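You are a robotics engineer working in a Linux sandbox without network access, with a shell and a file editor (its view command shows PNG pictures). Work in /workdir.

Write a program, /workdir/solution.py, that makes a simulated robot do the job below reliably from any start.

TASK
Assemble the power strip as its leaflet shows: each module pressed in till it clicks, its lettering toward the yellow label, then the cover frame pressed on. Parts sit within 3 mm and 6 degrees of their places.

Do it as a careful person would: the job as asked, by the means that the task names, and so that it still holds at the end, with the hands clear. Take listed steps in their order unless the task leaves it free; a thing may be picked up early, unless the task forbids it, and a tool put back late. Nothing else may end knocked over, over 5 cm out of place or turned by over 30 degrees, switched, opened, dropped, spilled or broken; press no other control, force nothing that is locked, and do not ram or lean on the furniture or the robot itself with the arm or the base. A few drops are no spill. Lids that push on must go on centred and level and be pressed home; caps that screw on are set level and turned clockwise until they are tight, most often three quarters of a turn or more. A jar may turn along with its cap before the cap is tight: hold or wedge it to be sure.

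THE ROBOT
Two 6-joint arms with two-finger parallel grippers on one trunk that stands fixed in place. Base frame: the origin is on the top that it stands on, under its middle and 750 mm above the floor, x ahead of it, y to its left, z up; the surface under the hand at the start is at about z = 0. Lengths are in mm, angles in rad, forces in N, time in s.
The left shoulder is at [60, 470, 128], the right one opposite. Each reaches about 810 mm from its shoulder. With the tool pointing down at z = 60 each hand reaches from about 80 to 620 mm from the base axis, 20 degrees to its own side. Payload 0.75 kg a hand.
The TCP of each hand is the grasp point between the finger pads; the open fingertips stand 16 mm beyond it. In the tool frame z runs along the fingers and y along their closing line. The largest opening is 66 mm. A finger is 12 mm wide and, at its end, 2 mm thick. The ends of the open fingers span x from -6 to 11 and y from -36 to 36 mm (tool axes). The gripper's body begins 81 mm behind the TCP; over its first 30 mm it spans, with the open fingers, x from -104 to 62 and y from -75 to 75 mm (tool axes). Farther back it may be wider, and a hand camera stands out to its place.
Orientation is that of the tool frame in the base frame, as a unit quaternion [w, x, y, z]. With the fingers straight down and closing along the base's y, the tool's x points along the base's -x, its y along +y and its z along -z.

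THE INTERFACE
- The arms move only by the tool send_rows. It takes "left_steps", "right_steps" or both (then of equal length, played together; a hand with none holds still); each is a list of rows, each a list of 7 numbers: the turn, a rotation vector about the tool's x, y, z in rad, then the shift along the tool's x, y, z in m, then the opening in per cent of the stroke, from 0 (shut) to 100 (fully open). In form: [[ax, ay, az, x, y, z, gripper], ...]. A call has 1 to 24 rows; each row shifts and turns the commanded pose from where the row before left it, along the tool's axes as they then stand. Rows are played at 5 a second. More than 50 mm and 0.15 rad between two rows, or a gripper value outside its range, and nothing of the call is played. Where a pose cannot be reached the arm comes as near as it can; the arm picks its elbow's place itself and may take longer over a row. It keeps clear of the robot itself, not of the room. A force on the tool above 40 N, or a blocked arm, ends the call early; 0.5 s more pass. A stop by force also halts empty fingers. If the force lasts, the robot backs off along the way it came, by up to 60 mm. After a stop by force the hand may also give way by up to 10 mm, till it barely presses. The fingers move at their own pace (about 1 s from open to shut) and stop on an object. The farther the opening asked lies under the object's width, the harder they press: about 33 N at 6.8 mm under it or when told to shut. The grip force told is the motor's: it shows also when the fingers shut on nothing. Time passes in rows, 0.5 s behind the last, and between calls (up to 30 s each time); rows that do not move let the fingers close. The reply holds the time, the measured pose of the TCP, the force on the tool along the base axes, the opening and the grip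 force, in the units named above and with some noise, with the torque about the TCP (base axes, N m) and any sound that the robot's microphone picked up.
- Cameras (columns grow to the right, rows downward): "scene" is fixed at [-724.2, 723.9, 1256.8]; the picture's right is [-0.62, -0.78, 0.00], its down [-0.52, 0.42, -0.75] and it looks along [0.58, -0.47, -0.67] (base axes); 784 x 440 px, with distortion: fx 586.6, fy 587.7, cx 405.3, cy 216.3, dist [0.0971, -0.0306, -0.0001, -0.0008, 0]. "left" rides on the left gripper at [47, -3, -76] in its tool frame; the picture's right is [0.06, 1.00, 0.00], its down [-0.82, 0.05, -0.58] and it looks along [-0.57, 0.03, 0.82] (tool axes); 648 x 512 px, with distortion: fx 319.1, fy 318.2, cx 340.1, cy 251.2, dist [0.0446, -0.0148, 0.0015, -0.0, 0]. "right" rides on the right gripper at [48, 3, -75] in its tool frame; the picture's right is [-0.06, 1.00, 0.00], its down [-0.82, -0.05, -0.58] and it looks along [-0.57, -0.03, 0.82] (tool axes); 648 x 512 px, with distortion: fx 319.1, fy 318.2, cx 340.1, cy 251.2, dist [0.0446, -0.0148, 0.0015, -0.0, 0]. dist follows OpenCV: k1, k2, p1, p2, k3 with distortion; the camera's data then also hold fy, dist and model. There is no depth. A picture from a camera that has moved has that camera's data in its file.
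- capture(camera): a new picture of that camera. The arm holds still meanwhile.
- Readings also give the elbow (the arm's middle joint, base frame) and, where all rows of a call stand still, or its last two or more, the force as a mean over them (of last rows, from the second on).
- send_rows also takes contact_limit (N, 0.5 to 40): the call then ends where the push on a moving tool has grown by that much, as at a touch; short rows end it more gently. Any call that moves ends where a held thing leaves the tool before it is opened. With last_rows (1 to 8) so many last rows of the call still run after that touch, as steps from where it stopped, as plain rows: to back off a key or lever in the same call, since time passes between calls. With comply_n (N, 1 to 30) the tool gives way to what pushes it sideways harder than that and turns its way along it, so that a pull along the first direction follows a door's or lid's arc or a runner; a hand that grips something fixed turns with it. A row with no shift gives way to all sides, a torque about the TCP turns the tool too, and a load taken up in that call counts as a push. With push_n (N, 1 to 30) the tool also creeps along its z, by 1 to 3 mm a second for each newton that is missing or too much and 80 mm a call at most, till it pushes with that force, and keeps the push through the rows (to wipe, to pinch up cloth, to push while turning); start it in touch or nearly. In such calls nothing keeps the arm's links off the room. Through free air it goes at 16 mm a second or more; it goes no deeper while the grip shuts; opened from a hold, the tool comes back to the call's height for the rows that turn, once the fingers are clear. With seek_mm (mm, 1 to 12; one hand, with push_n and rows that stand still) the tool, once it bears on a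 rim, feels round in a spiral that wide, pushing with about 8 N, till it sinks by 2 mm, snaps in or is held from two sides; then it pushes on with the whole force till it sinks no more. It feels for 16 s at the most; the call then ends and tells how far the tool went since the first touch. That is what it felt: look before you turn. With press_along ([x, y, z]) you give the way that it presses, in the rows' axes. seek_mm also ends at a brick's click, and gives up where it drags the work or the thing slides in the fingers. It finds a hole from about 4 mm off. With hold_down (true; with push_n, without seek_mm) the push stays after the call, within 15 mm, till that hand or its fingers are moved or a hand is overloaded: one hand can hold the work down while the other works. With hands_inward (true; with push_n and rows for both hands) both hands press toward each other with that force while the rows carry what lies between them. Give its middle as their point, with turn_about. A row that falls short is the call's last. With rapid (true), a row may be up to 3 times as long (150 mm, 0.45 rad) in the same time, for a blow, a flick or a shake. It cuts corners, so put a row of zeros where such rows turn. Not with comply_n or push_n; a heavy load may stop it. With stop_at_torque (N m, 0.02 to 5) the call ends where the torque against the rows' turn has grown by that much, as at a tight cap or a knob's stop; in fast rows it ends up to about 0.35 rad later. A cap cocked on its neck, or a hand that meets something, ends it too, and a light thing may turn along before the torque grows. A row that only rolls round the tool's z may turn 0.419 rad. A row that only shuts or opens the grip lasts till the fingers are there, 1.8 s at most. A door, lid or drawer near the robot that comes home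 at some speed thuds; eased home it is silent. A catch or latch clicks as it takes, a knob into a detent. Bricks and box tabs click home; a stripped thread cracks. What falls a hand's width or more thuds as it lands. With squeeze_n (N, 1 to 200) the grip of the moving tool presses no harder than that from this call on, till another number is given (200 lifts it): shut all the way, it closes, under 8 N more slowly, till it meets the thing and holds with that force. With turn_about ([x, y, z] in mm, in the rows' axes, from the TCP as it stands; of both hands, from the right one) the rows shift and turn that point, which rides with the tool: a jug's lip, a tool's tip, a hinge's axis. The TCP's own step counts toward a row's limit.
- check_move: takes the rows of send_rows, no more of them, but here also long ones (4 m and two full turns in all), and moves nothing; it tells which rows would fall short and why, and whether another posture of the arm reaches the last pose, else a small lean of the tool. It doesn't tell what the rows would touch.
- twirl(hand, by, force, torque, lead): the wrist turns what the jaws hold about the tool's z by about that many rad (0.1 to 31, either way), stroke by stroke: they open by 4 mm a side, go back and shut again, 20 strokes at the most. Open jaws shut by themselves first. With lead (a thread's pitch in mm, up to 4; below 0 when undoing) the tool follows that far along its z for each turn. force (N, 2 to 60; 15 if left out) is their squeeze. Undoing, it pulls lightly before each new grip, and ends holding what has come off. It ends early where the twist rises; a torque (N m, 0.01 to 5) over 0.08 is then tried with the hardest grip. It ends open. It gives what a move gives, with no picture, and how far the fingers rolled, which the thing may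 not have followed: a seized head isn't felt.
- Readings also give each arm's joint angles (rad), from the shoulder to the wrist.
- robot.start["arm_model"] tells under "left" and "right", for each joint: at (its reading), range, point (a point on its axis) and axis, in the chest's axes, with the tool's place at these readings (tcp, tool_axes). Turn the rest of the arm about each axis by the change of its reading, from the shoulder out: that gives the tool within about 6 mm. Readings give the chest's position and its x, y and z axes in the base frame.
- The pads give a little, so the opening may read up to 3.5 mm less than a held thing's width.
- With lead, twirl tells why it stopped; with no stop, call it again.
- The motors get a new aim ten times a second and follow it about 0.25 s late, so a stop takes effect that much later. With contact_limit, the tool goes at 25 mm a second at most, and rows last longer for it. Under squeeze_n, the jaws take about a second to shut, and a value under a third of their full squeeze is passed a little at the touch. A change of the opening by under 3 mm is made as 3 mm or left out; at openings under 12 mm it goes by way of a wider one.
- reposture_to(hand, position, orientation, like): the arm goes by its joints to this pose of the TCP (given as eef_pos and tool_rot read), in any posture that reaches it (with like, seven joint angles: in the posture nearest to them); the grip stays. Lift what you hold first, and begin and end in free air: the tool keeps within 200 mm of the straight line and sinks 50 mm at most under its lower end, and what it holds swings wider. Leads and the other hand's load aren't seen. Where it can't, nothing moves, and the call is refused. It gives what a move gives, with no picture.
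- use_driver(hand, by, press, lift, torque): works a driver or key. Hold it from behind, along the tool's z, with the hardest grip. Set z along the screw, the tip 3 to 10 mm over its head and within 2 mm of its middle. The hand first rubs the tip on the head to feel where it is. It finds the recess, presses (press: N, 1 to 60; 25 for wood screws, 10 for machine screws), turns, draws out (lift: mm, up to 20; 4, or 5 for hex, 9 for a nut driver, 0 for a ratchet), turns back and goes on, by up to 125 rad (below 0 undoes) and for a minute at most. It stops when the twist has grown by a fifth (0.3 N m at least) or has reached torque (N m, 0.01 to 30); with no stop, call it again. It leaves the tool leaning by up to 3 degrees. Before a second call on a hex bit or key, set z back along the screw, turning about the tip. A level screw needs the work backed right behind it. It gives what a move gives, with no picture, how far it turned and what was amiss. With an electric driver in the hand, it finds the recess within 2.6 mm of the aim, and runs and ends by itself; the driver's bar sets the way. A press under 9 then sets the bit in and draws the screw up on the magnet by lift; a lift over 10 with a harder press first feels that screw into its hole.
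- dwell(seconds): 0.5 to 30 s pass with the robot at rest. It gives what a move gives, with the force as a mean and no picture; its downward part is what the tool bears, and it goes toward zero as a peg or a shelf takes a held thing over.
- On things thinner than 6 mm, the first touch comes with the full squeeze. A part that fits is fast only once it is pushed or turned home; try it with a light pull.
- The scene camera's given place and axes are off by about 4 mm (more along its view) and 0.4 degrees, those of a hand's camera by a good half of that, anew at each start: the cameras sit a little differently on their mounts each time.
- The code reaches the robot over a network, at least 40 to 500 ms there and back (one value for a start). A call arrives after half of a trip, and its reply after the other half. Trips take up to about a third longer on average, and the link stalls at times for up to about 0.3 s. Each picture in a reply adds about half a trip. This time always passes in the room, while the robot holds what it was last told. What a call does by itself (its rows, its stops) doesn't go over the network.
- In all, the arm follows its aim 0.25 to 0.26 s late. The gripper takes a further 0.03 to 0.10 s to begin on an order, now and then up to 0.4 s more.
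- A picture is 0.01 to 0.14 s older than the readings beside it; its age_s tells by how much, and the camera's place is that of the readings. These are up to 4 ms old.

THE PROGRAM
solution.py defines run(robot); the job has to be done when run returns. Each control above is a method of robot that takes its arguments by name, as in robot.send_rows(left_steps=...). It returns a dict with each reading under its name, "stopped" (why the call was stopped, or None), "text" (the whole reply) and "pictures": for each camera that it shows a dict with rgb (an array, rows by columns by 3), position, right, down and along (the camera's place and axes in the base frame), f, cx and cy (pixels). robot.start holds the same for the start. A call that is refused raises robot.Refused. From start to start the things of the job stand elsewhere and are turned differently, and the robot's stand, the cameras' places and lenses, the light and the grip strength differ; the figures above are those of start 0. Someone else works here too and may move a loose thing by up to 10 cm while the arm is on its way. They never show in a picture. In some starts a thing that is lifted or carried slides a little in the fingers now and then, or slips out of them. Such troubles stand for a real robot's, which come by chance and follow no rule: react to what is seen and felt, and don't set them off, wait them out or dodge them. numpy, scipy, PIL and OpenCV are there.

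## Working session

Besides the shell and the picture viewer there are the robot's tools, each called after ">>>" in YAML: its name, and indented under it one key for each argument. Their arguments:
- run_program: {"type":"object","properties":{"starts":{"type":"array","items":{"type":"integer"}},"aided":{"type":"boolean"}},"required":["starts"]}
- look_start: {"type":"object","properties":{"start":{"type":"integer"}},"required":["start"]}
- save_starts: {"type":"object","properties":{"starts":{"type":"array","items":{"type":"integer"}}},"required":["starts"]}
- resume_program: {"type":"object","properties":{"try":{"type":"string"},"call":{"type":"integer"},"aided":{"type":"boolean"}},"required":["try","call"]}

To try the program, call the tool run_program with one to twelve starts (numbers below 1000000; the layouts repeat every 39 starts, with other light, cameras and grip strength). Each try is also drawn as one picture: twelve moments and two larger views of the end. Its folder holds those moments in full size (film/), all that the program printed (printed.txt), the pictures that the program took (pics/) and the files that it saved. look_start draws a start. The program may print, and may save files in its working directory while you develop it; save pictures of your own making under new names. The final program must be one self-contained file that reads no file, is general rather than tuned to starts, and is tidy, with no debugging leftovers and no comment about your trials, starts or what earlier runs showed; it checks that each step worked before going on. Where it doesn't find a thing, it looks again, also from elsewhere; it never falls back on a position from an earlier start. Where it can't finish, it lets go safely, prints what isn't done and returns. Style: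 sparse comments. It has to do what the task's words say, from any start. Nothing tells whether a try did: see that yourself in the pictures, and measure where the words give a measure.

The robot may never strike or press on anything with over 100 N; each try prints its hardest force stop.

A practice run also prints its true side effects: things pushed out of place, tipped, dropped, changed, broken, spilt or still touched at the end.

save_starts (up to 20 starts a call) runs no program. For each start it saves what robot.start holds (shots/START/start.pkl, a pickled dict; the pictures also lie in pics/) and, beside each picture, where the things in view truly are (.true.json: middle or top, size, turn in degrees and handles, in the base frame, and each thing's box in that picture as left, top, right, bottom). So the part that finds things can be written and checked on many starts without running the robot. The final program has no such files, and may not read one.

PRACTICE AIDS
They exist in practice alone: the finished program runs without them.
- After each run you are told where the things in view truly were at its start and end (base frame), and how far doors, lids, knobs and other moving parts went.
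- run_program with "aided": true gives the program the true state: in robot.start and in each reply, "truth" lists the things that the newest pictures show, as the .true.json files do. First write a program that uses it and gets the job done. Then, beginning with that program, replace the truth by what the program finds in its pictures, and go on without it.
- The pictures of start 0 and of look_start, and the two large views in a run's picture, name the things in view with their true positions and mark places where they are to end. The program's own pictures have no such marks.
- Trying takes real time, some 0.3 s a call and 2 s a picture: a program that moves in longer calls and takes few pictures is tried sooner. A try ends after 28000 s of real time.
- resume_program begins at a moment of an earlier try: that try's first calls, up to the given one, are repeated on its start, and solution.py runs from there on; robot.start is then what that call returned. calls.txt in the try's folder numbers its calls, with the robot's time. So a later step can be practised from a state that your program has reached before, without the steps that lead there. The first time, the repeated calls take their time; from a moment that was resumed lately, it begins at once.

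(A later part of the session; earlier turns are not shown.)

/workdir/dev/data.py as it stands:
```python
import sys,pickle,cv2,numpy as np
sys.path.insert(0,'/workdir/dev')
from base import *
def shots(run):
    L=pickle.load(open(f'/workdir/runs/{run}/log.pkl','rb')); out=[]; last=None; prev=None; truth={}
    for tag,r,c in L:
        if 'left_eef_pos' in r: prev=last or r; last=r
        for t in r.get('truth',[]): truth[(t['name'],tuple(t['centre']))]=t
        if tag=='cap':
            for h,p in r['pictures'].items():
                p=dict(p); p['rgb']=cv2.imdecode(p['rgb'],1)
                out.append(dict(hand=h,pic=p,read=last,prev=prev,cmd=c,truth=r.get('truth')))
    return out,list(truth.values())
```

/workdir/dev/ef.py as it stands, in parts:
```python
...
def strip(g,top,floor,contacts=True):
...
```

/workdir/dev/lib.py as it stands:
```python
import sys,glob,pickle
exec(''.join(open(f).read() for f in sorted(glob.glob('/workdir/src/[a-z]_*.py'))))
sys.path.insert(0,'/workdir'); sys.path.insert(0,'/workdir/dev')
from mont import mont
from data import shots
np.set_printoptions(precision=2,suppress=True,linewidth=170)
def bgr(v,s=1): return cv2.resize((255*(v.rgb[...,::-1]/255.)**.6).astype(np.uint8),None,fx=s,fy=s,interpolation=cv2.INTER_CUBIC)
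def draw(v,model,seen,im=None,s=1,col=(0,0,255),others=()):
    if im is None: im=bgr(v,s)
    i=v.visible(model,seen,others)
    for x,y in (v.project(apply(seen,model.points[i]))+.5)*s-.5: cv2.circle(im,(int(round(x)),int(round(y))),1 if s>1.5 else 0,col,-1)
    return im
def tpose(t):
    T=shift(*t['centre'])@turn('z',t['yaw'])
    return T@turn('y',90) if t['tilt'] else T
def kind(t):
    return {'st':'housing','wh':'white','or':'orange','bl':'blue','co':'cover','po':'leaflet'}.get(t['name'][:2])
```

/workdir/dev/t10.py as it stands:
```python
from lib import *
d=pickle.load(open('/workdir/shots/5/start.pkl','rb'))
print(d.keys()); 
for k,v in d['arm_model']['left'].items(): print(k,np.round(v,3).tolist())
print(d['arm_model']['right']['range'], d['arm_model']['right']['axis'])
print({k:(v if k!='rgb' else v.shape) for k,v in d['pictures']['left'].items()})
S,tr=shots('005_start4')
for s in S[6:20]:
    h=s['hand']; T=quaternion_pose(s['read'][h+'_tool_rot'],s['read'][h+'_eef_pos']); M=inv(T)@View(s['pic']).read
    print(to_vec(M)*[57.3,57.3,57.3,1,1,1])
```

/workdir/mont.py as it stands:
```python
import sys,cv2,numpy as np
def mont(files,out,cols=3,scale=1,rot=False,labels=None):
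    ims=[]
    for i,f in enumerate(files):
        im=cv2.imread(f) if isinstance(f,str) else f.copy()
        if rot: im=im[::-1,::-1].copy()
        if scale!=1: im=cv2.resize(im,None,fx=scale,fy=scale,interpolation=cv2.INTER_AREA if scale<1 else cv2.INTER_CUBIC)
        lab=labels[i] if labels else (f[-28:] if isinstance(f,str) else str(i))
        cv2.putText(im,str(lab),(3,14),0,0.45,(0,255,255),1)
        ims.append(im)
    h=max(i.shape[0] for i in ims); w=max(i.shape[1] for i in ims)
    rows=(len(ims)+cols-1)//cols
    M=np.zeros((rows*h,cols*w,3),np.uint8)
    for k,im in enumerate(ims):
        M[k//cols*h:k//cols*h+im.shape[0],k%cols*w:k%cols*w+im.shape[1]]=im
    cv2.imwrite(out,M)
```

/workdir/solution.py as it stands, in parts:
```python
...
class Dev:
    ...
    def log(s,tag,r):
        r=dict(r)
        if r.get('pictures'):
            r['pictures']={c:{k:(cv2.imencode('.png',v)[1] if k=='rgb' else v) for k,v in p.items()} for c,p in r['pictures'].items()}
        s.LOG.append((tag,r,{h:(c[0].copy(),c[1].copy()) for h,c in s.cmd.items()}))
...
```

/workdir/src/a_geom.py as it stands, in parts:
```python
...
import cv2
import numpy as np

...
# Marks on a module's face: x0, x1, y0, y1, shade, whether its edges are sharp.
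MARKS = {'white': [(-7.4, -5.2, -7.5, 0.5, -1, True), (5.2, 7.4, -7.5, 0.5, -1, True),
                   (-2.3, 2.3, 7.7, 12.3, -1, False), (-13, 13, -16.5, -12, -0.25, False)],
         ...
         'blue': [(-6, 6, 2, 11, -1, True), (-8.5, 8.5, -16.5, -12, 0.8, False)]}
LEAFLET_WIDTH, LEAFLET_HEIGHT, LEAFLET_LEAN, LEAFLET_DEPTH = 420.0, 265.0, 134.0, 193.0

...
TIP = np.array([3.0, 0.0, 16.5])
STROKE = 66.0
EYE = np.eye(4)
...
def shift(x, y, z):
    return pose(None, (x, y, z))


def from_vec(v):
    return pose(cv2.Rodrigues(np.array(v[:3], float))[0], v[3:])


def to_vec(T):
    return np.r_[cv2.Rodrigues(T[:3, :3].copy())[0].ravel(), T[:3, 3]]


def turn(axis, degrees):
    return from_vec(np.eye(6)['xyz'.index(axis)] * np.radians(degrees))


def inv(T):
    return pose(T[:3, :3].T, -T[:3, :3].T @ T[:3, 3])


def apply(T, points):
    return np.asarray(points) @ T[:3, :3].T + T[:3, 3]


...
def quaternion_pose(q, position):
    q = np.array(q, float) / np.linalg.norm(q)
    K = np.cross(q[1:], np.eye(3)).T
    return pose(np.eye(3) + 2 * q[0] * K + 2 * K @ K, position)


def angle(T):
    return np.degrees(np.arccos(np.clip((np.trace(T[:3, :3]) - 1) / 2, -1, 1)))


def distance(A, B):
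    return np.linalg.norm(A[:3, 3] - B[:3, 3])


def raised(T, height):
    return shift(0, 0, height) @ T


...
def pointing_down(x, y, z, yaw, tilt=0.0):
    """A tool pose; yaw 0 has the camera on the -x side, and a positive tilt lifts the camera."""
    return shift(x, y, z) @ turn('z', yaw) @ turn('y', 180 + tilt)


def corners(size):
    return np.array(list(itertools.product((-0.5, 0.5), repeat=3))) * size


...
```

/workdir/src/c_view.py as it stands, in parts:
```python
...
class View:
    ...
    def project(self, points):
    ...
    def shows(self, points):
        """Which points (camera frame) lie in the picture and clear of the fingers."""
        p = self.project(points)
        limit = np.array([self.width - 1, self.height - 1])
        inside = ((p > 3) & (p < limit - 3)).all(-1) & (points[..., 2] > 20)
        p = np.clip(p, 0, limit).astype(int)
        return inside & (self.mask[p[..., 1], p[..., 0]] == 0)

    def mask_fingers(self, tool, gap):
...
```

```bash
cd /workdir/dev; sed -i 's/print(k,np.round(v,3).tolist())/print(k,v)/' t10.py; python t10.py | tail -n +6
```

```text
slides [False, False, False, False, False, False, False]
tcp [453.2, 383.2, 89.8]
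tool_axes [[-0.9999, 0.0021, 0.0137], [0.0021, 1.0, 0.0041], [-0.0137, 0.0041, -0.9999]]
[[-3.05433, 3.05433], [-1.81514, 1.22173], [0.0, 0.0], [0.03491, 3.10669], [-3.05433, 3.05433], [-1.8326, 2.19911], [-3.05433, 3.05433]] [[0.0, 0.0, 1.0], [-0.8138, 0.5811, 0.0], [0.0, 0.0, 0.0], [-0.8138, 0.5811, 0.0], [0.5702, 0.7985, 0.1929], [-0.8141, 0.5808, 0.0021], [-0.0114, -0.0124, -0.9999]]
{'position': array([405.7, 380.3, 293.7]), 'right': array([-0.06,  1.  ,  0.  ]), 'down': array([0.82, 0.05, 0.56]), 'along': array([ 0.56,  0.04, -0.83]), 'f': 319.1, 'cx': 340.1, 'cy': 251.2, 'fy': 318.2, 'dist': array([ 0.04, -0.01,  0.  , -0.  ,  0.  ]), 'model': 'radial', 'age_s': 0.096, 'rgb': (512, 648, 3)}
[-28.11 -26.56  83.62  48.39  -2.65 -74.64]
[-28.09 -26.39  83.69  45.26  -2.62 -76.52]
[-28.24 -26.45  83.7   45.49  -3.01 -75.79]
[-28.13 -26.33  83.62  46.06  -4.06 -75.14]
[-28.07 -26.1   83.5   46.9   -5.22 -75.27]
[-28.16 -26.35  83.75  46.44  -3.51 -75.86]
[-28.07 -26.52  83.58  47.22  -5.17 -74.31]
[-28.19 -26.54  83.57  46.79  -4.47 -75.19]
[-27.99 -26.29  83.59  48.03  -4.73 -75.19]
[-28.19 -26.4   83.56  47.27  -4.09 -75.19]
[-28.12 -26.55  83.58  48.26  -3.93 -74.94]
[-28.21 -26.45  83.57  48.72  -3.75 -75.22]
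[-28.12 -26.48  83.46  48.44  -3.21 -75.06]
[-28.23 -26.57  83.56  48.75  -2.63 -75.21]
```

```bash
cd /workdir; python - <<'E'
import re
s=open('src/a_geom.py').read()
old=s[s.index("MARKS = {"):s.index("LEAFLET_WIDTH")]
new='''MARKS = {'white': [(-7.4, -5.2, -9, -1, -1, True), (5.2, 7.4, -9, -1, -1, True),
                   (-2.5, 2.5, 6.5, 11.5, -1, False), (-13, 13, -16.5, -12, -0.25, False)],
         'orange': [(-6.5, 6.5, -2.5, 2.5, -1, True), (-6.5, 6.5, 7.5, 12.5, -1, True),
                    (-5.7, 5.7, 0, 1.8, 0, False), (-5.7, 5.7, 10, 11.8, 0, False),
                    (-8.5, 8.5, -16.5, -12, 0.6, False)],
         'blue': [(-5.75, 5.75, 2, 10.7, -1, False), (-2.5, 2.5, 10.7, 14, -1, False),
                  (-7.7, 7.7, -17, -12.5, 0.8, False)]}
'''
s=s.replace(old,new)
open('src/a_geom.py','w').write(s)
E
cat > src/d_arm.py <<'E'

UPPER_ARM, FOREARM, HAND = np.array([60.0, 0.0, 300.0]), 300.0, 199.7
JOINT_LOW = np.array([-3.0, -1.75, 0.56, -2.9, 0.3, -2.92])
JOINT_HIGH = np.array([3.0, 1.18, 2.9, 2.9, 2.1, 2.92])
HALF_SLACK = np.array([3, 10, 7, 4, 4, 4]) / 1000
RESOLUTION = np.array([1.2, 1.2, 1.5, 2.5, 2.5, 2.5]) / 1000


def spins(axis, angles):
    i, j = (axis + 1) % 3, (axis + 2) % 3
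    T = np.zeros(np.shape(angles) + (4, 4)) + EYE
    T[..., i, i] = T[..., j, j] = np.cos(angles)
    T[..., j, i] = np.sin(angles)
    T[..., i, j] = -T[..., j, i]
    return T


class Linkage:
    """An arm's kinematics, for one posture or many at once."""
    AXES = (2, 1, 1, 2, 1, 2)

    def __init__(self, shoulder):
        self.shoulder = np.array(shoulder, float)
        self.links = [shift(*shoulder), EYE, shift(*UPPER_ARM), shift(0, 0, FOREARM), EYE, EYE]

    def frames(self, q):
        frames, T = [], EYE
        for k, axis in enumerate(self.AXES):
            T = T @ self.links[k] @ spins(axis, np.asarray(q)[..., k])
            frames.append(T)
        return frames + [T @ shift(0, 0, HAND)]

    def forward(self, q):
        return self.frames(q)[-1]

    def inverse(self, tool):
        w = tool[..., :3, 3] - HAND * tool[..., :3, 2] - self.shoulder
        upper, kink = np.linalg.norm(UPPER_ARM), np.arctan2(UPPER_ARM[0], UPPER_ARM[2])
        bend = np.arccos(np.clip(((w * w).sum(-1) - upper ** 2 - FOREARM ** 2) / (2 * upper * FOREARM), -1, 1))
        swing = np.arctan2(w[..., 1], w[..., 0])
        lean = (np.arctan2(np.hypot(w[..., 0], w[..., 1]), w[..., 2])
                - np.arctan2(FOREARM * np.sin(bend), upper + FOREARM * np.cos(bend)))
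        M = spins(1, -lean - bend) @ spins(2, -swing) @ tool
        return np.stack([swing, lean - kink, bend + kink, np.arctan2(M[..., 1, 2], M[..., 0, 2]),
                         np.arccos(np.clip(M[..., 2, 2], -1, 1)), np.arctan2(M[..., 2, 1], -M[..., 2, 0])], -1)

    def twists(self, q):
        """Each joint's motion (turn, shift) in the base frame."""
        frames = self.frames(q)
        axes = np.array([T[:3, axis] for T, axis in zip(frames, self.AXES)])
        return np.c_[axes, np.cross([T[:3, 3] for T in frames[:6]], axes)].T


class Arm:
    """One arm. q are its readings; adding the offsets gives the true joint angles."""

    def __init__(self, robot, side):
        start = robot.start
        self.robot, self.side, self.sign = robot, side, 1 if side == 'left' else -1
        self.linkage = Linkage(np.add(start['chest position'], start['arm_model'][side]['point'][1]))
        self.offsets, self.lag, self.opening = np.zeros(6), np.zeros(6), 100.0
        self.read(start)
        self.given_mount = inv(self.linkage.forward(self.q)) @ View(start['pictures'][side]).read
        self.mount = self.given_mount

    def read(self, reply):
        side = self.side
        self.q = np.delete(reply[side + '_joint angles'], 2) * [-self.sign, 1, 1, -self.sign, 1, -self.sign]
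        self.gap, self.grip = reply[side + '_finger_gap'], reply[side + '_grip_force']
        self.force, self.text = np.array(reply[side + '_force']), reply['text']

    @property
    def tool(self):
        return self.linkage.forward(self.q + self.offsets)

    def posture(self, tool):
        return self.linkage.inverse(tool) - self.offsets

    @staticmethod
    def allows(q):
        return ((q >= JOINT_LOW) & (q <= JOINT_HIGH)).all(-1)

    def send(self, rows, **options):
        for k in range(0, len(rows), 24):
            steps = [[float(v) for v in row] + [self.opening] for row in rows[k:k + 24]]
            reply = self.robot.send_rows(**{self.side + '_steps': steps}, **options)
            self.read(reply)
            if reply['stopped']:
                return reply['stopped']
        return None

    def follow(self, postures, rest=2, **options):
        """Play postures; a joint that reverses is first taken through its slack."""
        path = np.vstack([self.q, postures])
        before, lag = self.q, self.lag
        aims = [before + lag]
        for previous, q in zip(path, path[1:]):
            step = np.where(abs(q - previous) > RESOLUTION / 2, q - previous, path[-1] - before)
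            lag = np.where(abs(step) > RESOLUTION, np.sign(step) * HALF_SLACK, lag)
            aims.append(q + lag)
        poses, rows = self.linkage.forward(np.array(aims)), []
        for a, b in zip(poses, poses[1:]):
            v = to_vec(inv(a) @ b)
            parts = int(max(np.linalg.norm(v[:3]) / 0.148, np.linalg.norm(v[3:]) / 49)) + 1
            rows += [np.r_[v[:3], v[3:] @ from_vec(v * k / parts)[:3, :3] / 1000] / parts for k in range(parts)]
        stopped = self.send(rows + [np.zeros(6)] * rest, **options)
        self.lag = np.zeros(6) if stopped else np.clip(aims[-1] - self.q, -HALF_SLACK, HALF_SLACK)
        return stopped

    def swing(self, q):
        """The postures on the way to q, all joints moving evenly."""
        samples = self.linkage.forward(np.linspace(self.q, q, 6))
        steps = [to_vec(inv(a) @ b) for a, b in zip(samples, samples[1:])]
        count = int(5 * max(max(np.linalg.norm(v[:3]) / 0.135, np.linalg.norm(v[3:]) / 42) for v in steps)) + 1
        return np.linspace(self.q, q, count + 1)[1:]

    def line(self, target, pace):
        """The postures on a straight way to the tool pose, pace mm apart."""
        start = self.tool
        v = to_vec(inv(start) @ target)
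        count = int(max(np.linalg.norm(v[:3]) / 0.1, np.linalg.norm(v[3:]) / pace)) + 1
        return self.posture(np.array([start @ from_vec(v * (k + 1) / count) for k in range(count)]))

    def settle(self, target, tolerance, tries=5):
        """Nudge the joints till the tool stands at the target."""
        for _ in range(tries):
            error = inv(target) @ self.tool
            if distance(error, EYE) < tolerance and angle(error) < tolerance / 2:
                return True
            if self.follow([self.posture(target)]):
                break
        return distance(target, self.tool) < tolerance

    def set_gap(self, gap, **options):
        self.opening = float(np.clip(100 * gap / STROKE, 0, 100))
        self.send([np.zeros(6)] * 2, **options)

    def look(self):
        view = View(self.robot.capture(camera=self.side)['pictures'][self.side])
        view.arm, view.gap = self, self.gap
        view.q = self.q = self.linkage.inverse(view.read @ inv(self.given_mount))
        view.mask_fingers(inv(self.mount), self.gap)
        return view

E
cat > dev/t11.py <<'E'
from lib import *
S,tr=shots('005_start4')
L={h:Linkage((60,470*s,128)) for h,s in (('left',1),('right',-1))}
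for s in S[6:50:5]:
    h=s['hand']; sg=1 if h=='left' else -1
    q=np.delete(s['read'][h+'_joint angles'],2)*[-sg,1,1,-sg,1,-sg]
    T=quaternion_pose(s['read'][h+'_tool_rot'],s['read'][h+'_eef_pos'])
    print(h,to_vec(inv(T)@L[h].forward(q))*[57.3,57.3,57.3,1,1,1],(L[h].inverse(T)-q)*1000)
E
cd dev; python t11.py
```

```text
left [ 0.03  0.06  0.11 -0.49  0.05  0.28] [-0.48 -2.3   1.1   0.42  0.1  -2.34]
left [ 0.02 -0.    0.12 -0.14  0.42  0.6 ] [ 0.24 -3.4   4.4  -0.01 -1.42 -1.94]
left [ 0.07  0.08  0.01 -0.14 -0.1   0.21] [-0.01 -2.14  2.98  0.72 -2.54 -0.19]
left [-0.02  0.08 -0.01 -0.08 -0.27  0.45] [-0.17 -1.73  1.1   0.87 -0.5   0.22]
left [-0.02  0.1   0.    0.79 -0.28  0.53] [ 0.25 -2.49  2.46  1.5   0.84  0.12]
right [ 0.02  0.03 -0.04 -0.04 -0.01 -0.05] [-0.17 -0.48  0.58  0.32 -0.61  0.49]
right [-0.03  0.07 -0.11  0.37  0.7   0.13] [ 0.56 -1.89  2.37 -0.75  0.63  2.75]
right [ 0.06  0.04 -0.09 -0.5   0.42  0.73] [ 0.87 -3.86  4.51 -0.37 -1.77  2.4 ]
right [ 0.05  0.07 -0.07 -0.3   0.18  0.38] [-0.7  -4.42  7.01  0.98 -3.74  0.91]
```

```bash
cd /workdir; cat > dev/t11.py <<'E'
from lib import *
import lib
from scipy.optimize import least_squares
D=[]
for run in ('005_start4','005_start13','007_start0'):
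  S,tr=shots(run)
  for s in S:
    h=s['hand']
    if h=='scene': continue
    sg=1 if h=='left' else -1
    q=np.delete(s['read'][h+'_joint angles'],2)*[-sg,1,1,-sg,1,-sg]
    D.append((sg,q,quaternion_pose(s['read'][h+'_tool_rot'],s['read'][h+'_eef_pos'])))
def res(p):
    o=[]
    lib.UPPER_ARM=np.array([p[0],0,p[1]]); lib.FOREARM=p[2]; lib.HAND=p[3]
    for sg,q,T in D:
        o.append(to_vec(inv(T)@Linkage((60,470*sg,p[4])).forward(q))*[1000,1000,1000,1,1,1])
    return np.array(o)
r=least_squares(lambda p:res(p)[:,3:].ravel(),[60,300,300,199.7,128]); print(r.x,res(r.x).std(0),res(r.x).mean(0))
E
cd dev; python t11.py
```

```text
[ 59.53 300.09 299.99 199.58 127.79] [1.05 1.14 1.42 0.27 0.22 0.31] [ 0.01  0.92  0.17  0.1  -0.   -0.  ]
```

```bash
cd /workdir; python - <<'E'
s=open('src/d_arm.py').read()
s=s.replace("np.array([60.0, 0.0, 300.0]), 300.0, 199.7","np.array([59.5, 0.0, 300.0]), 300.0, 199.6")
s=s.replace("""        self.q = np.delete(reply[side + '_joint angles'], 2) * [-self.sign, 1, 1, -self.sign, 1, -self.sign]
""","""        self.q = self.linkage.inverse(quaternion_pose(reply[side + '_tool_rot'], reply[side + '_eef_pos']))
""")
open('src/d_arm.py','w').write(s)
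E
cat > dev/t12.py <<'E'
from lib import *
ims=[]
for st in (1,8,10,16,4,17):
    d=pickle.load(open(f'/workdir/shots/{st}/start.pkl','rb'))
    v=View(d['pictures']['scene']); im=bgr(v,2); C=inv(v.read)
    def cyl(x,y,r,z0,z1,col):
        for z in (z0,z1):
            a=np.linspace(0,6.28,40); P=np.c_[x+r*np.cos(a),y+r*np.sin(a),z+0*a]
            cv2.polylines(im,[np.round(v.project(apply(C,P))*2).astype(np.int32)],True,col,1)
    cyl(0,0,52,0,40,(0,0,255)); cyl(0,0,25,100,300,(0,255,0))
    for s in (-1,1): cyl(60,470*s,105,0,20,(0,0,255)); cyl(60,470*s,65,60,160,(0,255,0))
    ims.append(im)
mont(ims[:4],'/workdir/v/a.png',cols=2,scale=0.6)
E
cd dev; python t12.py
```

```text
(no output)
```

View /workdir/v/a.png

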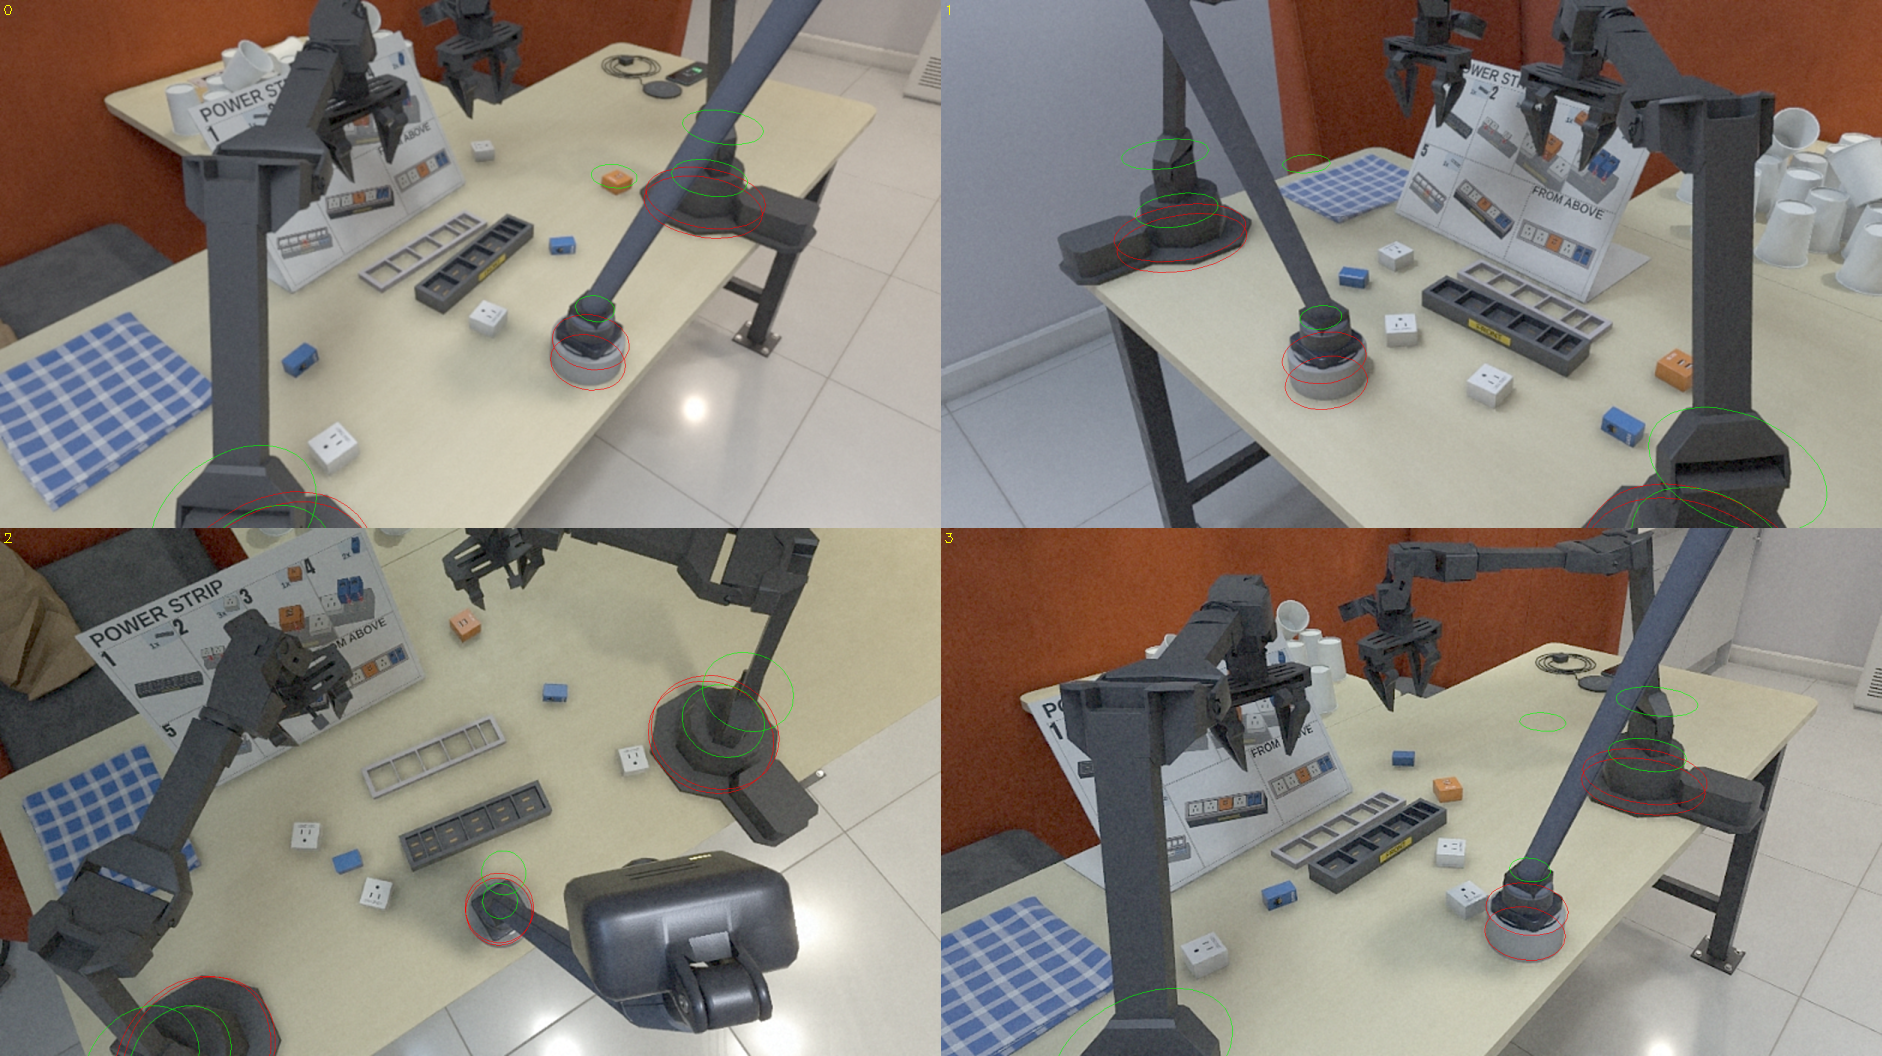

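```bash
cd /workdir; cat > dev/t12.py <<'E'
from lib import *
ims=[]
for st in (0,1,8,10,16,19,23,15,11):
    d=pickle.load(open(f'/workdir/shots/{st}/start.pkl','rb'))
    v=View(d['pictures']['scene']); im=bgr(v,1); C=inv(v.read)
    for k,col in ((0,(0,255,0)),(-0.3,(0,255,255)),(-0.6,(0,0,255))):
        z=np.arange(100,600,50.); P=np.c_[k*(z-100),0*z,z]
        for p in v.project(apply(C,P)): cv2.circle(im,tuple(np.round(p).astype(int).tolist()),2,col,-1)
    ims.append(im)
mont(ims,'/workdir/v/a.png',cols=3,scale=0.75)
E
cd dev; python t12.py
```

```text
(no output)
```

View /workdir/v/a.png

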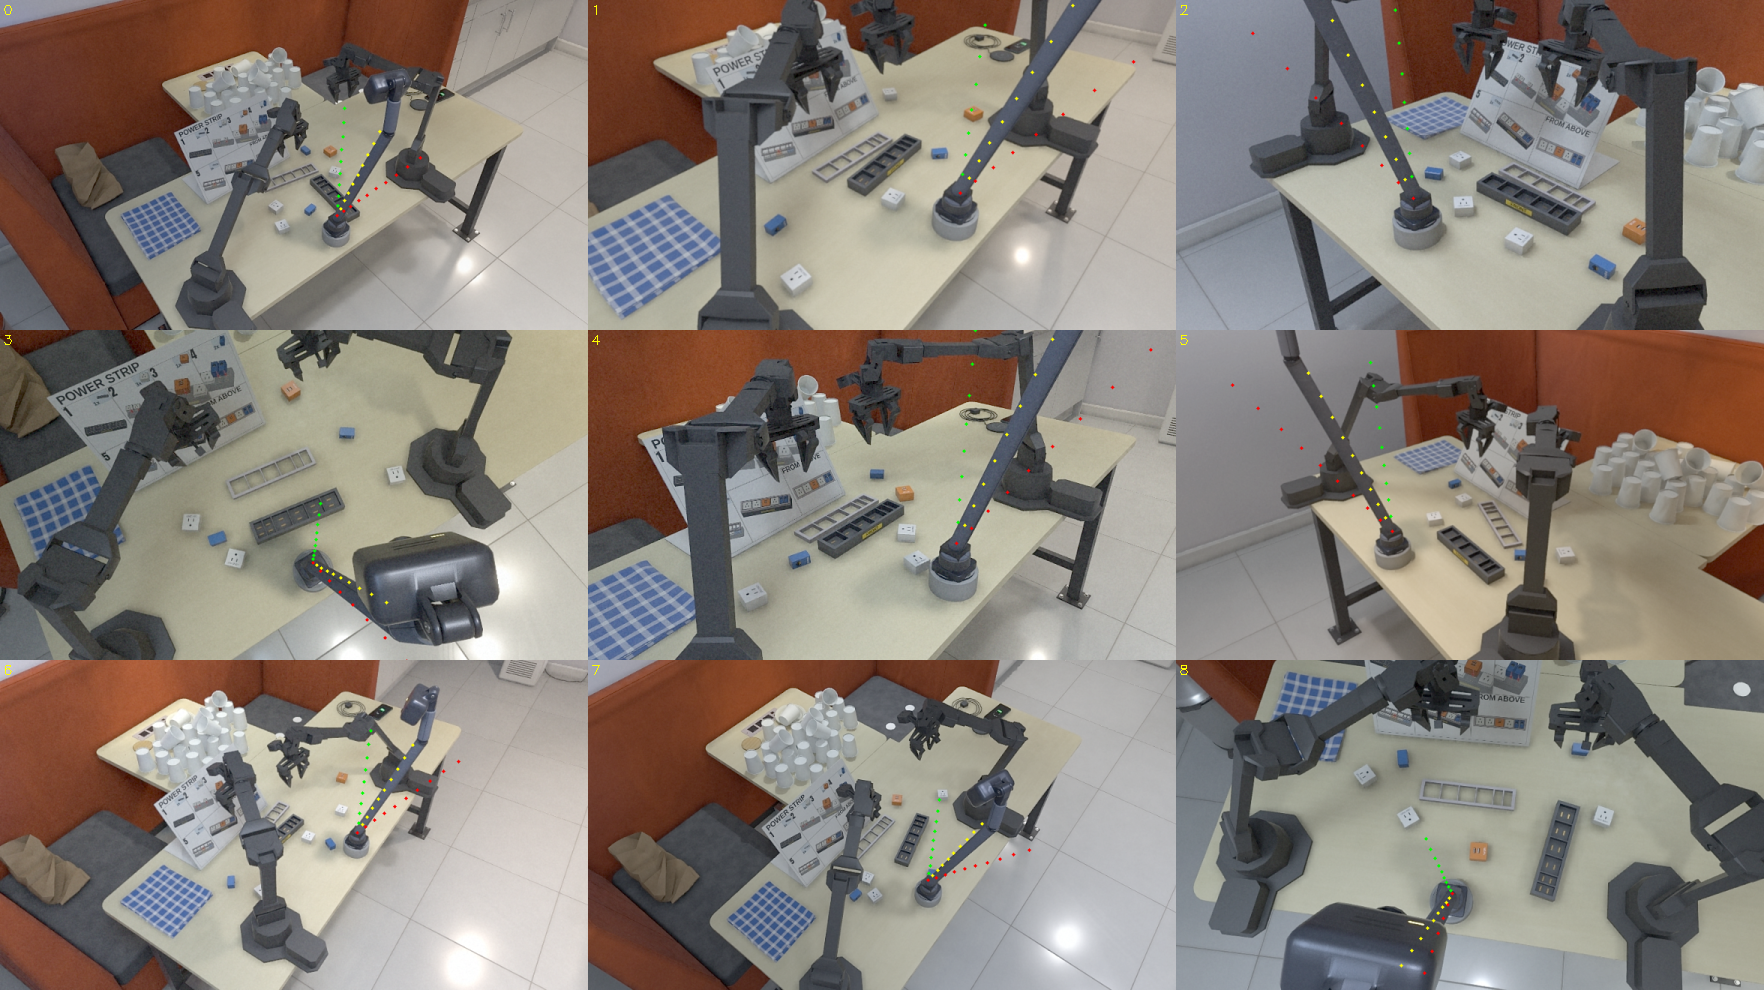

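```bash
cd /workdir; cat > src/e_space.py <<'E'

class Solid:
    """A box, its upright edges rounded by the radius."""

    def __init__(self, where, size, radius=0.0):
        self.inverse, self.half, self.radius = inv(where), np.array(size) / 2, radius
        self.centre, self.bound = where[:3, 3], np.linalg.norm(self.half) + radius

    def distance(self, points):
        d = abs(apply(self.inverse, points)) - self.half
        across = np.linalg.norm(np.maximum(d[..., :2], 0), axis=-1) + np.minimum(d[..., :2].max(-1), 0) - self.radius
        return np.hypot(np.maximum(across, 0), np.maximum(d[..., 2], 0)) + np.minimum(np.maximum(across, d[..., 2]), 0)


def robot_solids(arms):
    """The camera mast and the arms' bases."""
    solids = [Solid(EYE, (0, 0, 130), 52), Solid(EYE, (0, 0, 230), 34),
              Solid(shift(0, 0, 100) @ turn('y', -18) @ shift(0, 0, 300), (0, 0, 600), 22)]
    for arm in arms:
        base = shift(*arm.linkage.shoulder[:2], 0)
        solids += [Solid(base, (0, 0, 30), 104), Solid(base, (0, 0, 330), 62)]
    return solids


def leaflet_solid(foot):
    """foot: the middle of the leaflet's lower edge, with x pointing behind it."""
    length, thick = np.hypot(LEAFLET_HEIGHT, LEAFLET_LEAN), 120
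    face = foot @ turn('y', np.degrees(np.arctan2(LEAFLET_LEAN, LEAFLET_HEIGHT)))
    return Solid(face @ shift(thick / 2 - 3, 0, length / 2), (thick, LEAFLET_WIDTH + 10, length + 6))


def hand_spheres(gap):
    """Rows of x, y, z, radius in the tool frame."""
    spheres = [(45, 0, -92, 28), (-82, 0, -125, 36), (-45, 0, -135, 32)] + [(0, 0, z, 42) for z in (-135, -168, -200)]
    spheres += [(x, y, z, 5) for x in (-25, 25) for y in np.linspace(-75, 75, 7) for z in (-81, -111)]
    for side, up in itertools.product((-1, 1), (0, 5, 11, 18, 26, 36, 47, 60, 72, 85)):
        low, high, outer = max(-2 - 0.37 * up, -28), min(8.5 + 0.27 * up, 28), min(2 + 0.43 * up, 24)
        spheres += [(x, side * (gap / 2 + y), TIP[2] - up, up / 25)
                    for x in (low, high) for y in ((0.1 * up, outer) if up < 20 else (outer,))]
    return np.array(spheres)


def load_spheres(held, size):
    axes = [np.linspace(-s / 2, s / 2, int(s / 18) + 2) for s in size]
    points = np.array([p for p in itertools.product(*axes) if (abs(np.array(p)) * 2 > np.array(size) - 0.1).sum() > 1])
    return np.c_[apply(held, points), np.zeros(len(points))]


def clearance(arm, postures, spheres, solids, table=True):
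    """For each posture, how far hand and forearm stay from the solids and the table (60 mm at most)."""
    frames = arm.linkage.frames(np.reshape(postures, (-1, 6)) + arm.offsets)
    tool, elbow = frames[-1], frames[2]
    forearm = np.array([(0, 0, z, 38) for z in np.linspace(0, FOREARM, 8)[:-1]])
    points = np.concatenate([s[:, :3] @ T[:, :3, :3].transpose(0, 2, 1) + T[:, None, :3, 3]
                             for T, s in ((tool, spheres), (elbow, forearm))], 1)
    radii = np.r_[spheres[:, 3], forearm[:, 3]]
    room = np.minimum((points[..., 2] - radii).min(1) if table else np.full(len(points), 60), 60.0)
    for solid in solids:
        near = np.nonzero(((points - solid.centre) ** 2).sum(2) < (solid.bound + radii + 60) ** 2)
        np.minimum.at(room, near[0], solid.distance(points[near]) - radii[near[1]])
    return room


def find_route(arm, goal, spheres, solids, margin=14.0):
    """Postures to swing through to reach the goal, the shortest clear way; None if there is none."""
    start = arm.q
    ends = clearance(arm, [start, goal], spheres, solids)

    def clear(a, b):
        path = np.linspace(a, b, int(abs(b - a) @ [600, 500, 400, 250, 250, 130] / 20) + 3)
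        needed = np.minimum(margin, np.minimum(*(end - 2 + 60 * abs(path - q).sum(1)
                                                 for end, q in zip(ends, (start, goal)))))
        return (clearance(arm, path, spheres, solids) > needed).all()

    if clear(start, goal):
        return [goal]
    tools = [raised(arm.linkage.forward(q + arm.offsets), rise) for q in (start, goal) for rise in (40, 100, 180)]
    stops = [arm.posture(T) for T in tools]
    for x, y, z in itertools.product((150, 230, 310), (-60, 70, 200, 330), (140, 240)):
        stop = arm.posture(pointing_down(x, y * arm.sign, z, 0))
        stops += [np.r_[stop[:5], roll] for roll in (start[5], goal[5])]
    stops = np.array(stops)
    stops = stops[arm.allows(stops) & (clearance(arm, stops, spheres, solids) > margin)]
    nodes = np.vstack([start, goal, stops])
    cost = (abs(nodes[:, None] - nodes) * [3, 3, 2, 1, 1, 0.5]).sum(2) + 0.5
    checked = set()
    for _ in range(150):
        previous = dijkstra(cost, indices=0, return_predecessors=True)[1]
        if previous[1] < 0:
            break
        chain = [1]
        while chain[0]:
            chain.insert(0, previous[chain[0]])
        for a, b in zip(chain, chain[1:]):
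            if (a, b) not in checked and not clear(nodes[a], nodes[b]):
                cost[a, b] = cost[b, a] = np.inf
                break
            checked.add((a, b))
        else:
            return list(nodes[chain[1:]])
    return None

E
sed -i 's/^import numpy as np$/import numpy as np\nfrom scipy.sparse.csgraph import dijkstra/' src/a_geom.py
cat >> dev/lib.py <<'E'
import json
class FakeRobot:
    def __init__(s,st): s.start=pickle.load(open(f'/workdir/shots/{st}/start.pkl','rb'))
def layout(st):
    T={}
    for c in ['scene','left','right']:
        for t in json.load(open(f'/workdir/shots/{st}/pics/000_{c}.true.json'))['things']:
            if 'size' in t and kind(t): T[(t['name'],tuple(t['centre']))]=t
    return list(T.values())
def leaflet_foot(t): return shift(*t['centre'][:2],0)@turn('z',t['yaw']+90)@shift(-96.5,0,0)
E
cat > dev/t13.py <<'E'
from lib import *
R=FakeRobot(0); arms=[Arm(R,s) for s in ('left','right')]
solids=robot_solids(arms)+[leaflet_solid(shift(325,y,0)) for y in (-200,100,400)]
a=arms[0]; v=View(R.start['pictures']['left']); v.mask_fingers(inv(a.mount),66)
gx,gy=np.meshgrid(np.arange(-40,500,20.),np.arange(-60,490,20.)); P=np.c_[gx.ravel(),gy.ravel(),0*gx.ravel()+13]
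P=P[(np.hypot(P[:,0],P[:,1])>80)&(np.hypot(P[:,0]-60,P[:,1]-470)>135)&((P[:,0]>40)|(P[:,1]<330))]
C=corners((60,60,26))
cand=[]
for x,y,z,yaw,tilt in itertools.product(range(100,360,40),range(-40,400,40),(170,220,270),range(-165,180,15),(-10,0,10,20,30)):
    T=pointing_down(x,y,z,yaw,tilt); q=a.posture(T)
    if a.allows(q): cand.append(((x,y,z,yaw,tilt),T,q))
ok=clearance(a,[c[2] for c in cand],hand_spheres(66),solids)>35
cand=[c for c,o in zip(cand,ok) if o]; print(len(cand))
cov=[]
for _,T,q in cand:
    cam=T@a.mount; p=apply(inv(cam),P[:,None]+C); d=P-cam[:3,3]; r=np.linalg.norm(d,axis=1)
    cov.append(v.shows(p).all(1)&(p[...,2].mean(1)<430)&(-d[:,2]/r>0.64))
cov=np.array(cov); pickle.dump((cand,cov,P),open('cov.pkl','wb'))
need=np.ones(len(P))
for k in range(10):
    i=np.argmax(cov@need); need=need*np.where(cov[i],0.15,1); print(cand[i][0],cand[i][2],cov[i].mean().round(2),(need==1).mean().round(3))
E
cd dev; time python t13.py
```

```text
19613
(340, 240, 270, -165, 20) [-0.86 -0.1   1.59  0.31  1.5   2.02] 0.54 0.46
(260, 280, 270, -90, 20) [-0.91 -0.11  1.59  0.23  1.93  0.71] 0.53 0.134
(220, 160, 270, 75, 20) [-0.94 -0.19  1.68 -0.27  1.43 -2.24] 0.5 0.046
(140, 80, 270, 0, 20) [-1.21  0.21  1.2  -0.34  1.85 -1.28] 0.5 0.019
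(180, 360, 270, 0, 20) [-0.53 -0.46  1.92 -0.19  1.98 -0.58] 0.37 0.003
(140, 0, 270, 0, 30) [-1.21  0.62  0.6  -0.56  2.06 -1.44] 0.36 0.0
(100, 240, 270, 30, 20) [-1.1  -0.46  1.91 -0.35  1.66 -1.66] 0.47 0.0
(340, 280, 270, -60, 20) [-0.67  0.15  1.28  0.14  2.03  0.42] 0.4 0.0
(140, 0, 270, 120, 20) [-1.46  0.2   1.22  0.14  1.41  2.73] 0.35 0.0
(300, 200, 270, 75, 20) [-0.67 -0.1   1.59 -0.32  1.51 -1.98] 0.45 0.0
real	0m22.835s
user	0m23.130s
sys	0m0.691s
```

```bash
cd /workdir; cat > build.sh <<'E'
#!/bin/bash
# build.sh [dev files...]: concatenates src/ (and the given dev files) into solution.py
cd /workdir
python - "$@" <<'P'
import glob,sys
parts=[open(f).read().strip('\n') for f in sorted(glob.glob('src/[a-z]_*.py'))+sys.argv[1:]]
open('solution.py','w').write('\n\n\n'.join(parts)+'\n')
P
python -m py_compile solution.py && wc -l solution.py
E
chmod +x build.sh
cat > dev/hook.py <<'E'
import pickle, traceback, time
np.set_printoptions(precision=2, suppress=True, linewidth=170)
class Logger:
    def __init__(s, robot):
        s.r=robot; s.start=robot.start; s.Refused=robot.Refused; s.log=[('start',{},s.pack(robot.start))]; s.last=robot.start; s.truth=robot.start.get('truth')
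    def pack(s, r):
        r=dict(r)
        if r.get('pictures'):
            r['pictures']={c:{k:(cv2.imencode('.png',v)[1] if k=='rgb' else v) for k,v in p.items()} for c,p in r['pictures'].items()}
        return r
    def __getattr__(s, name):
        def call(**kw):
            r=getattr(s.r,name)(**kw); s.log.append((name,kw,s.pack(r)))
            if 'time_s' in r and 'left_eef_pos' in r: s.last=r
            if r.get('truth'): s.truth=r['truth']
            return r
        return call
    def save(s): pickle.dump(s.log,open('log.pkl','wb'))
def notes(text): return [l for l in text.split('\n') if not l.startswith(('left_','right_','chest','time_s')) and 'joints allow' not in l]
E
cat > dev/ex4.py <<'E'
def run(robot):
    robot=Logger(robot)
    arms=[Arm(robot,s) for s in ('left','right')]
    solids=robot_solids(arms)+[leaflet_solid(shift(325,y,0)) for y in (-200,100,400)]
    def go(a,x,y,z,yaw,tilt):
        T=pointing_down(x,y*a.sign,z,yaw*a.sign,tilt)
        for q in find_route(a,a.posture(T),hand_spheres(66),solids):
            st=a.follow(a.swing(q),rest=3)
            if st or notes(a.text): print(st,notes(a.text))
        if distance(T,a.tool)>15: print('far',x,y,to_vec(inv(T)@a.tool))
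    for a in arms:
        T=a.tool
        if T[0,3]>300: a.follow(a.line(shift(300-T[0,3],0,0)@T,40))
        go(a,180,360,270,0,20)
    robot.capture(camera='scene')
    for a in arms:
        for p in ((220,160,270,75,20),(140,80,270,0,20),(260,280,270,-90,20),(340,240,270,-165,20),(180,360,270,0,20)):
            go(a,*p); a.look()
    print(robot.last['time_s'])
    robot.save()
E
./build.sh dev/hook.py dev/ex4.py
```

```text
669 solution.py
```

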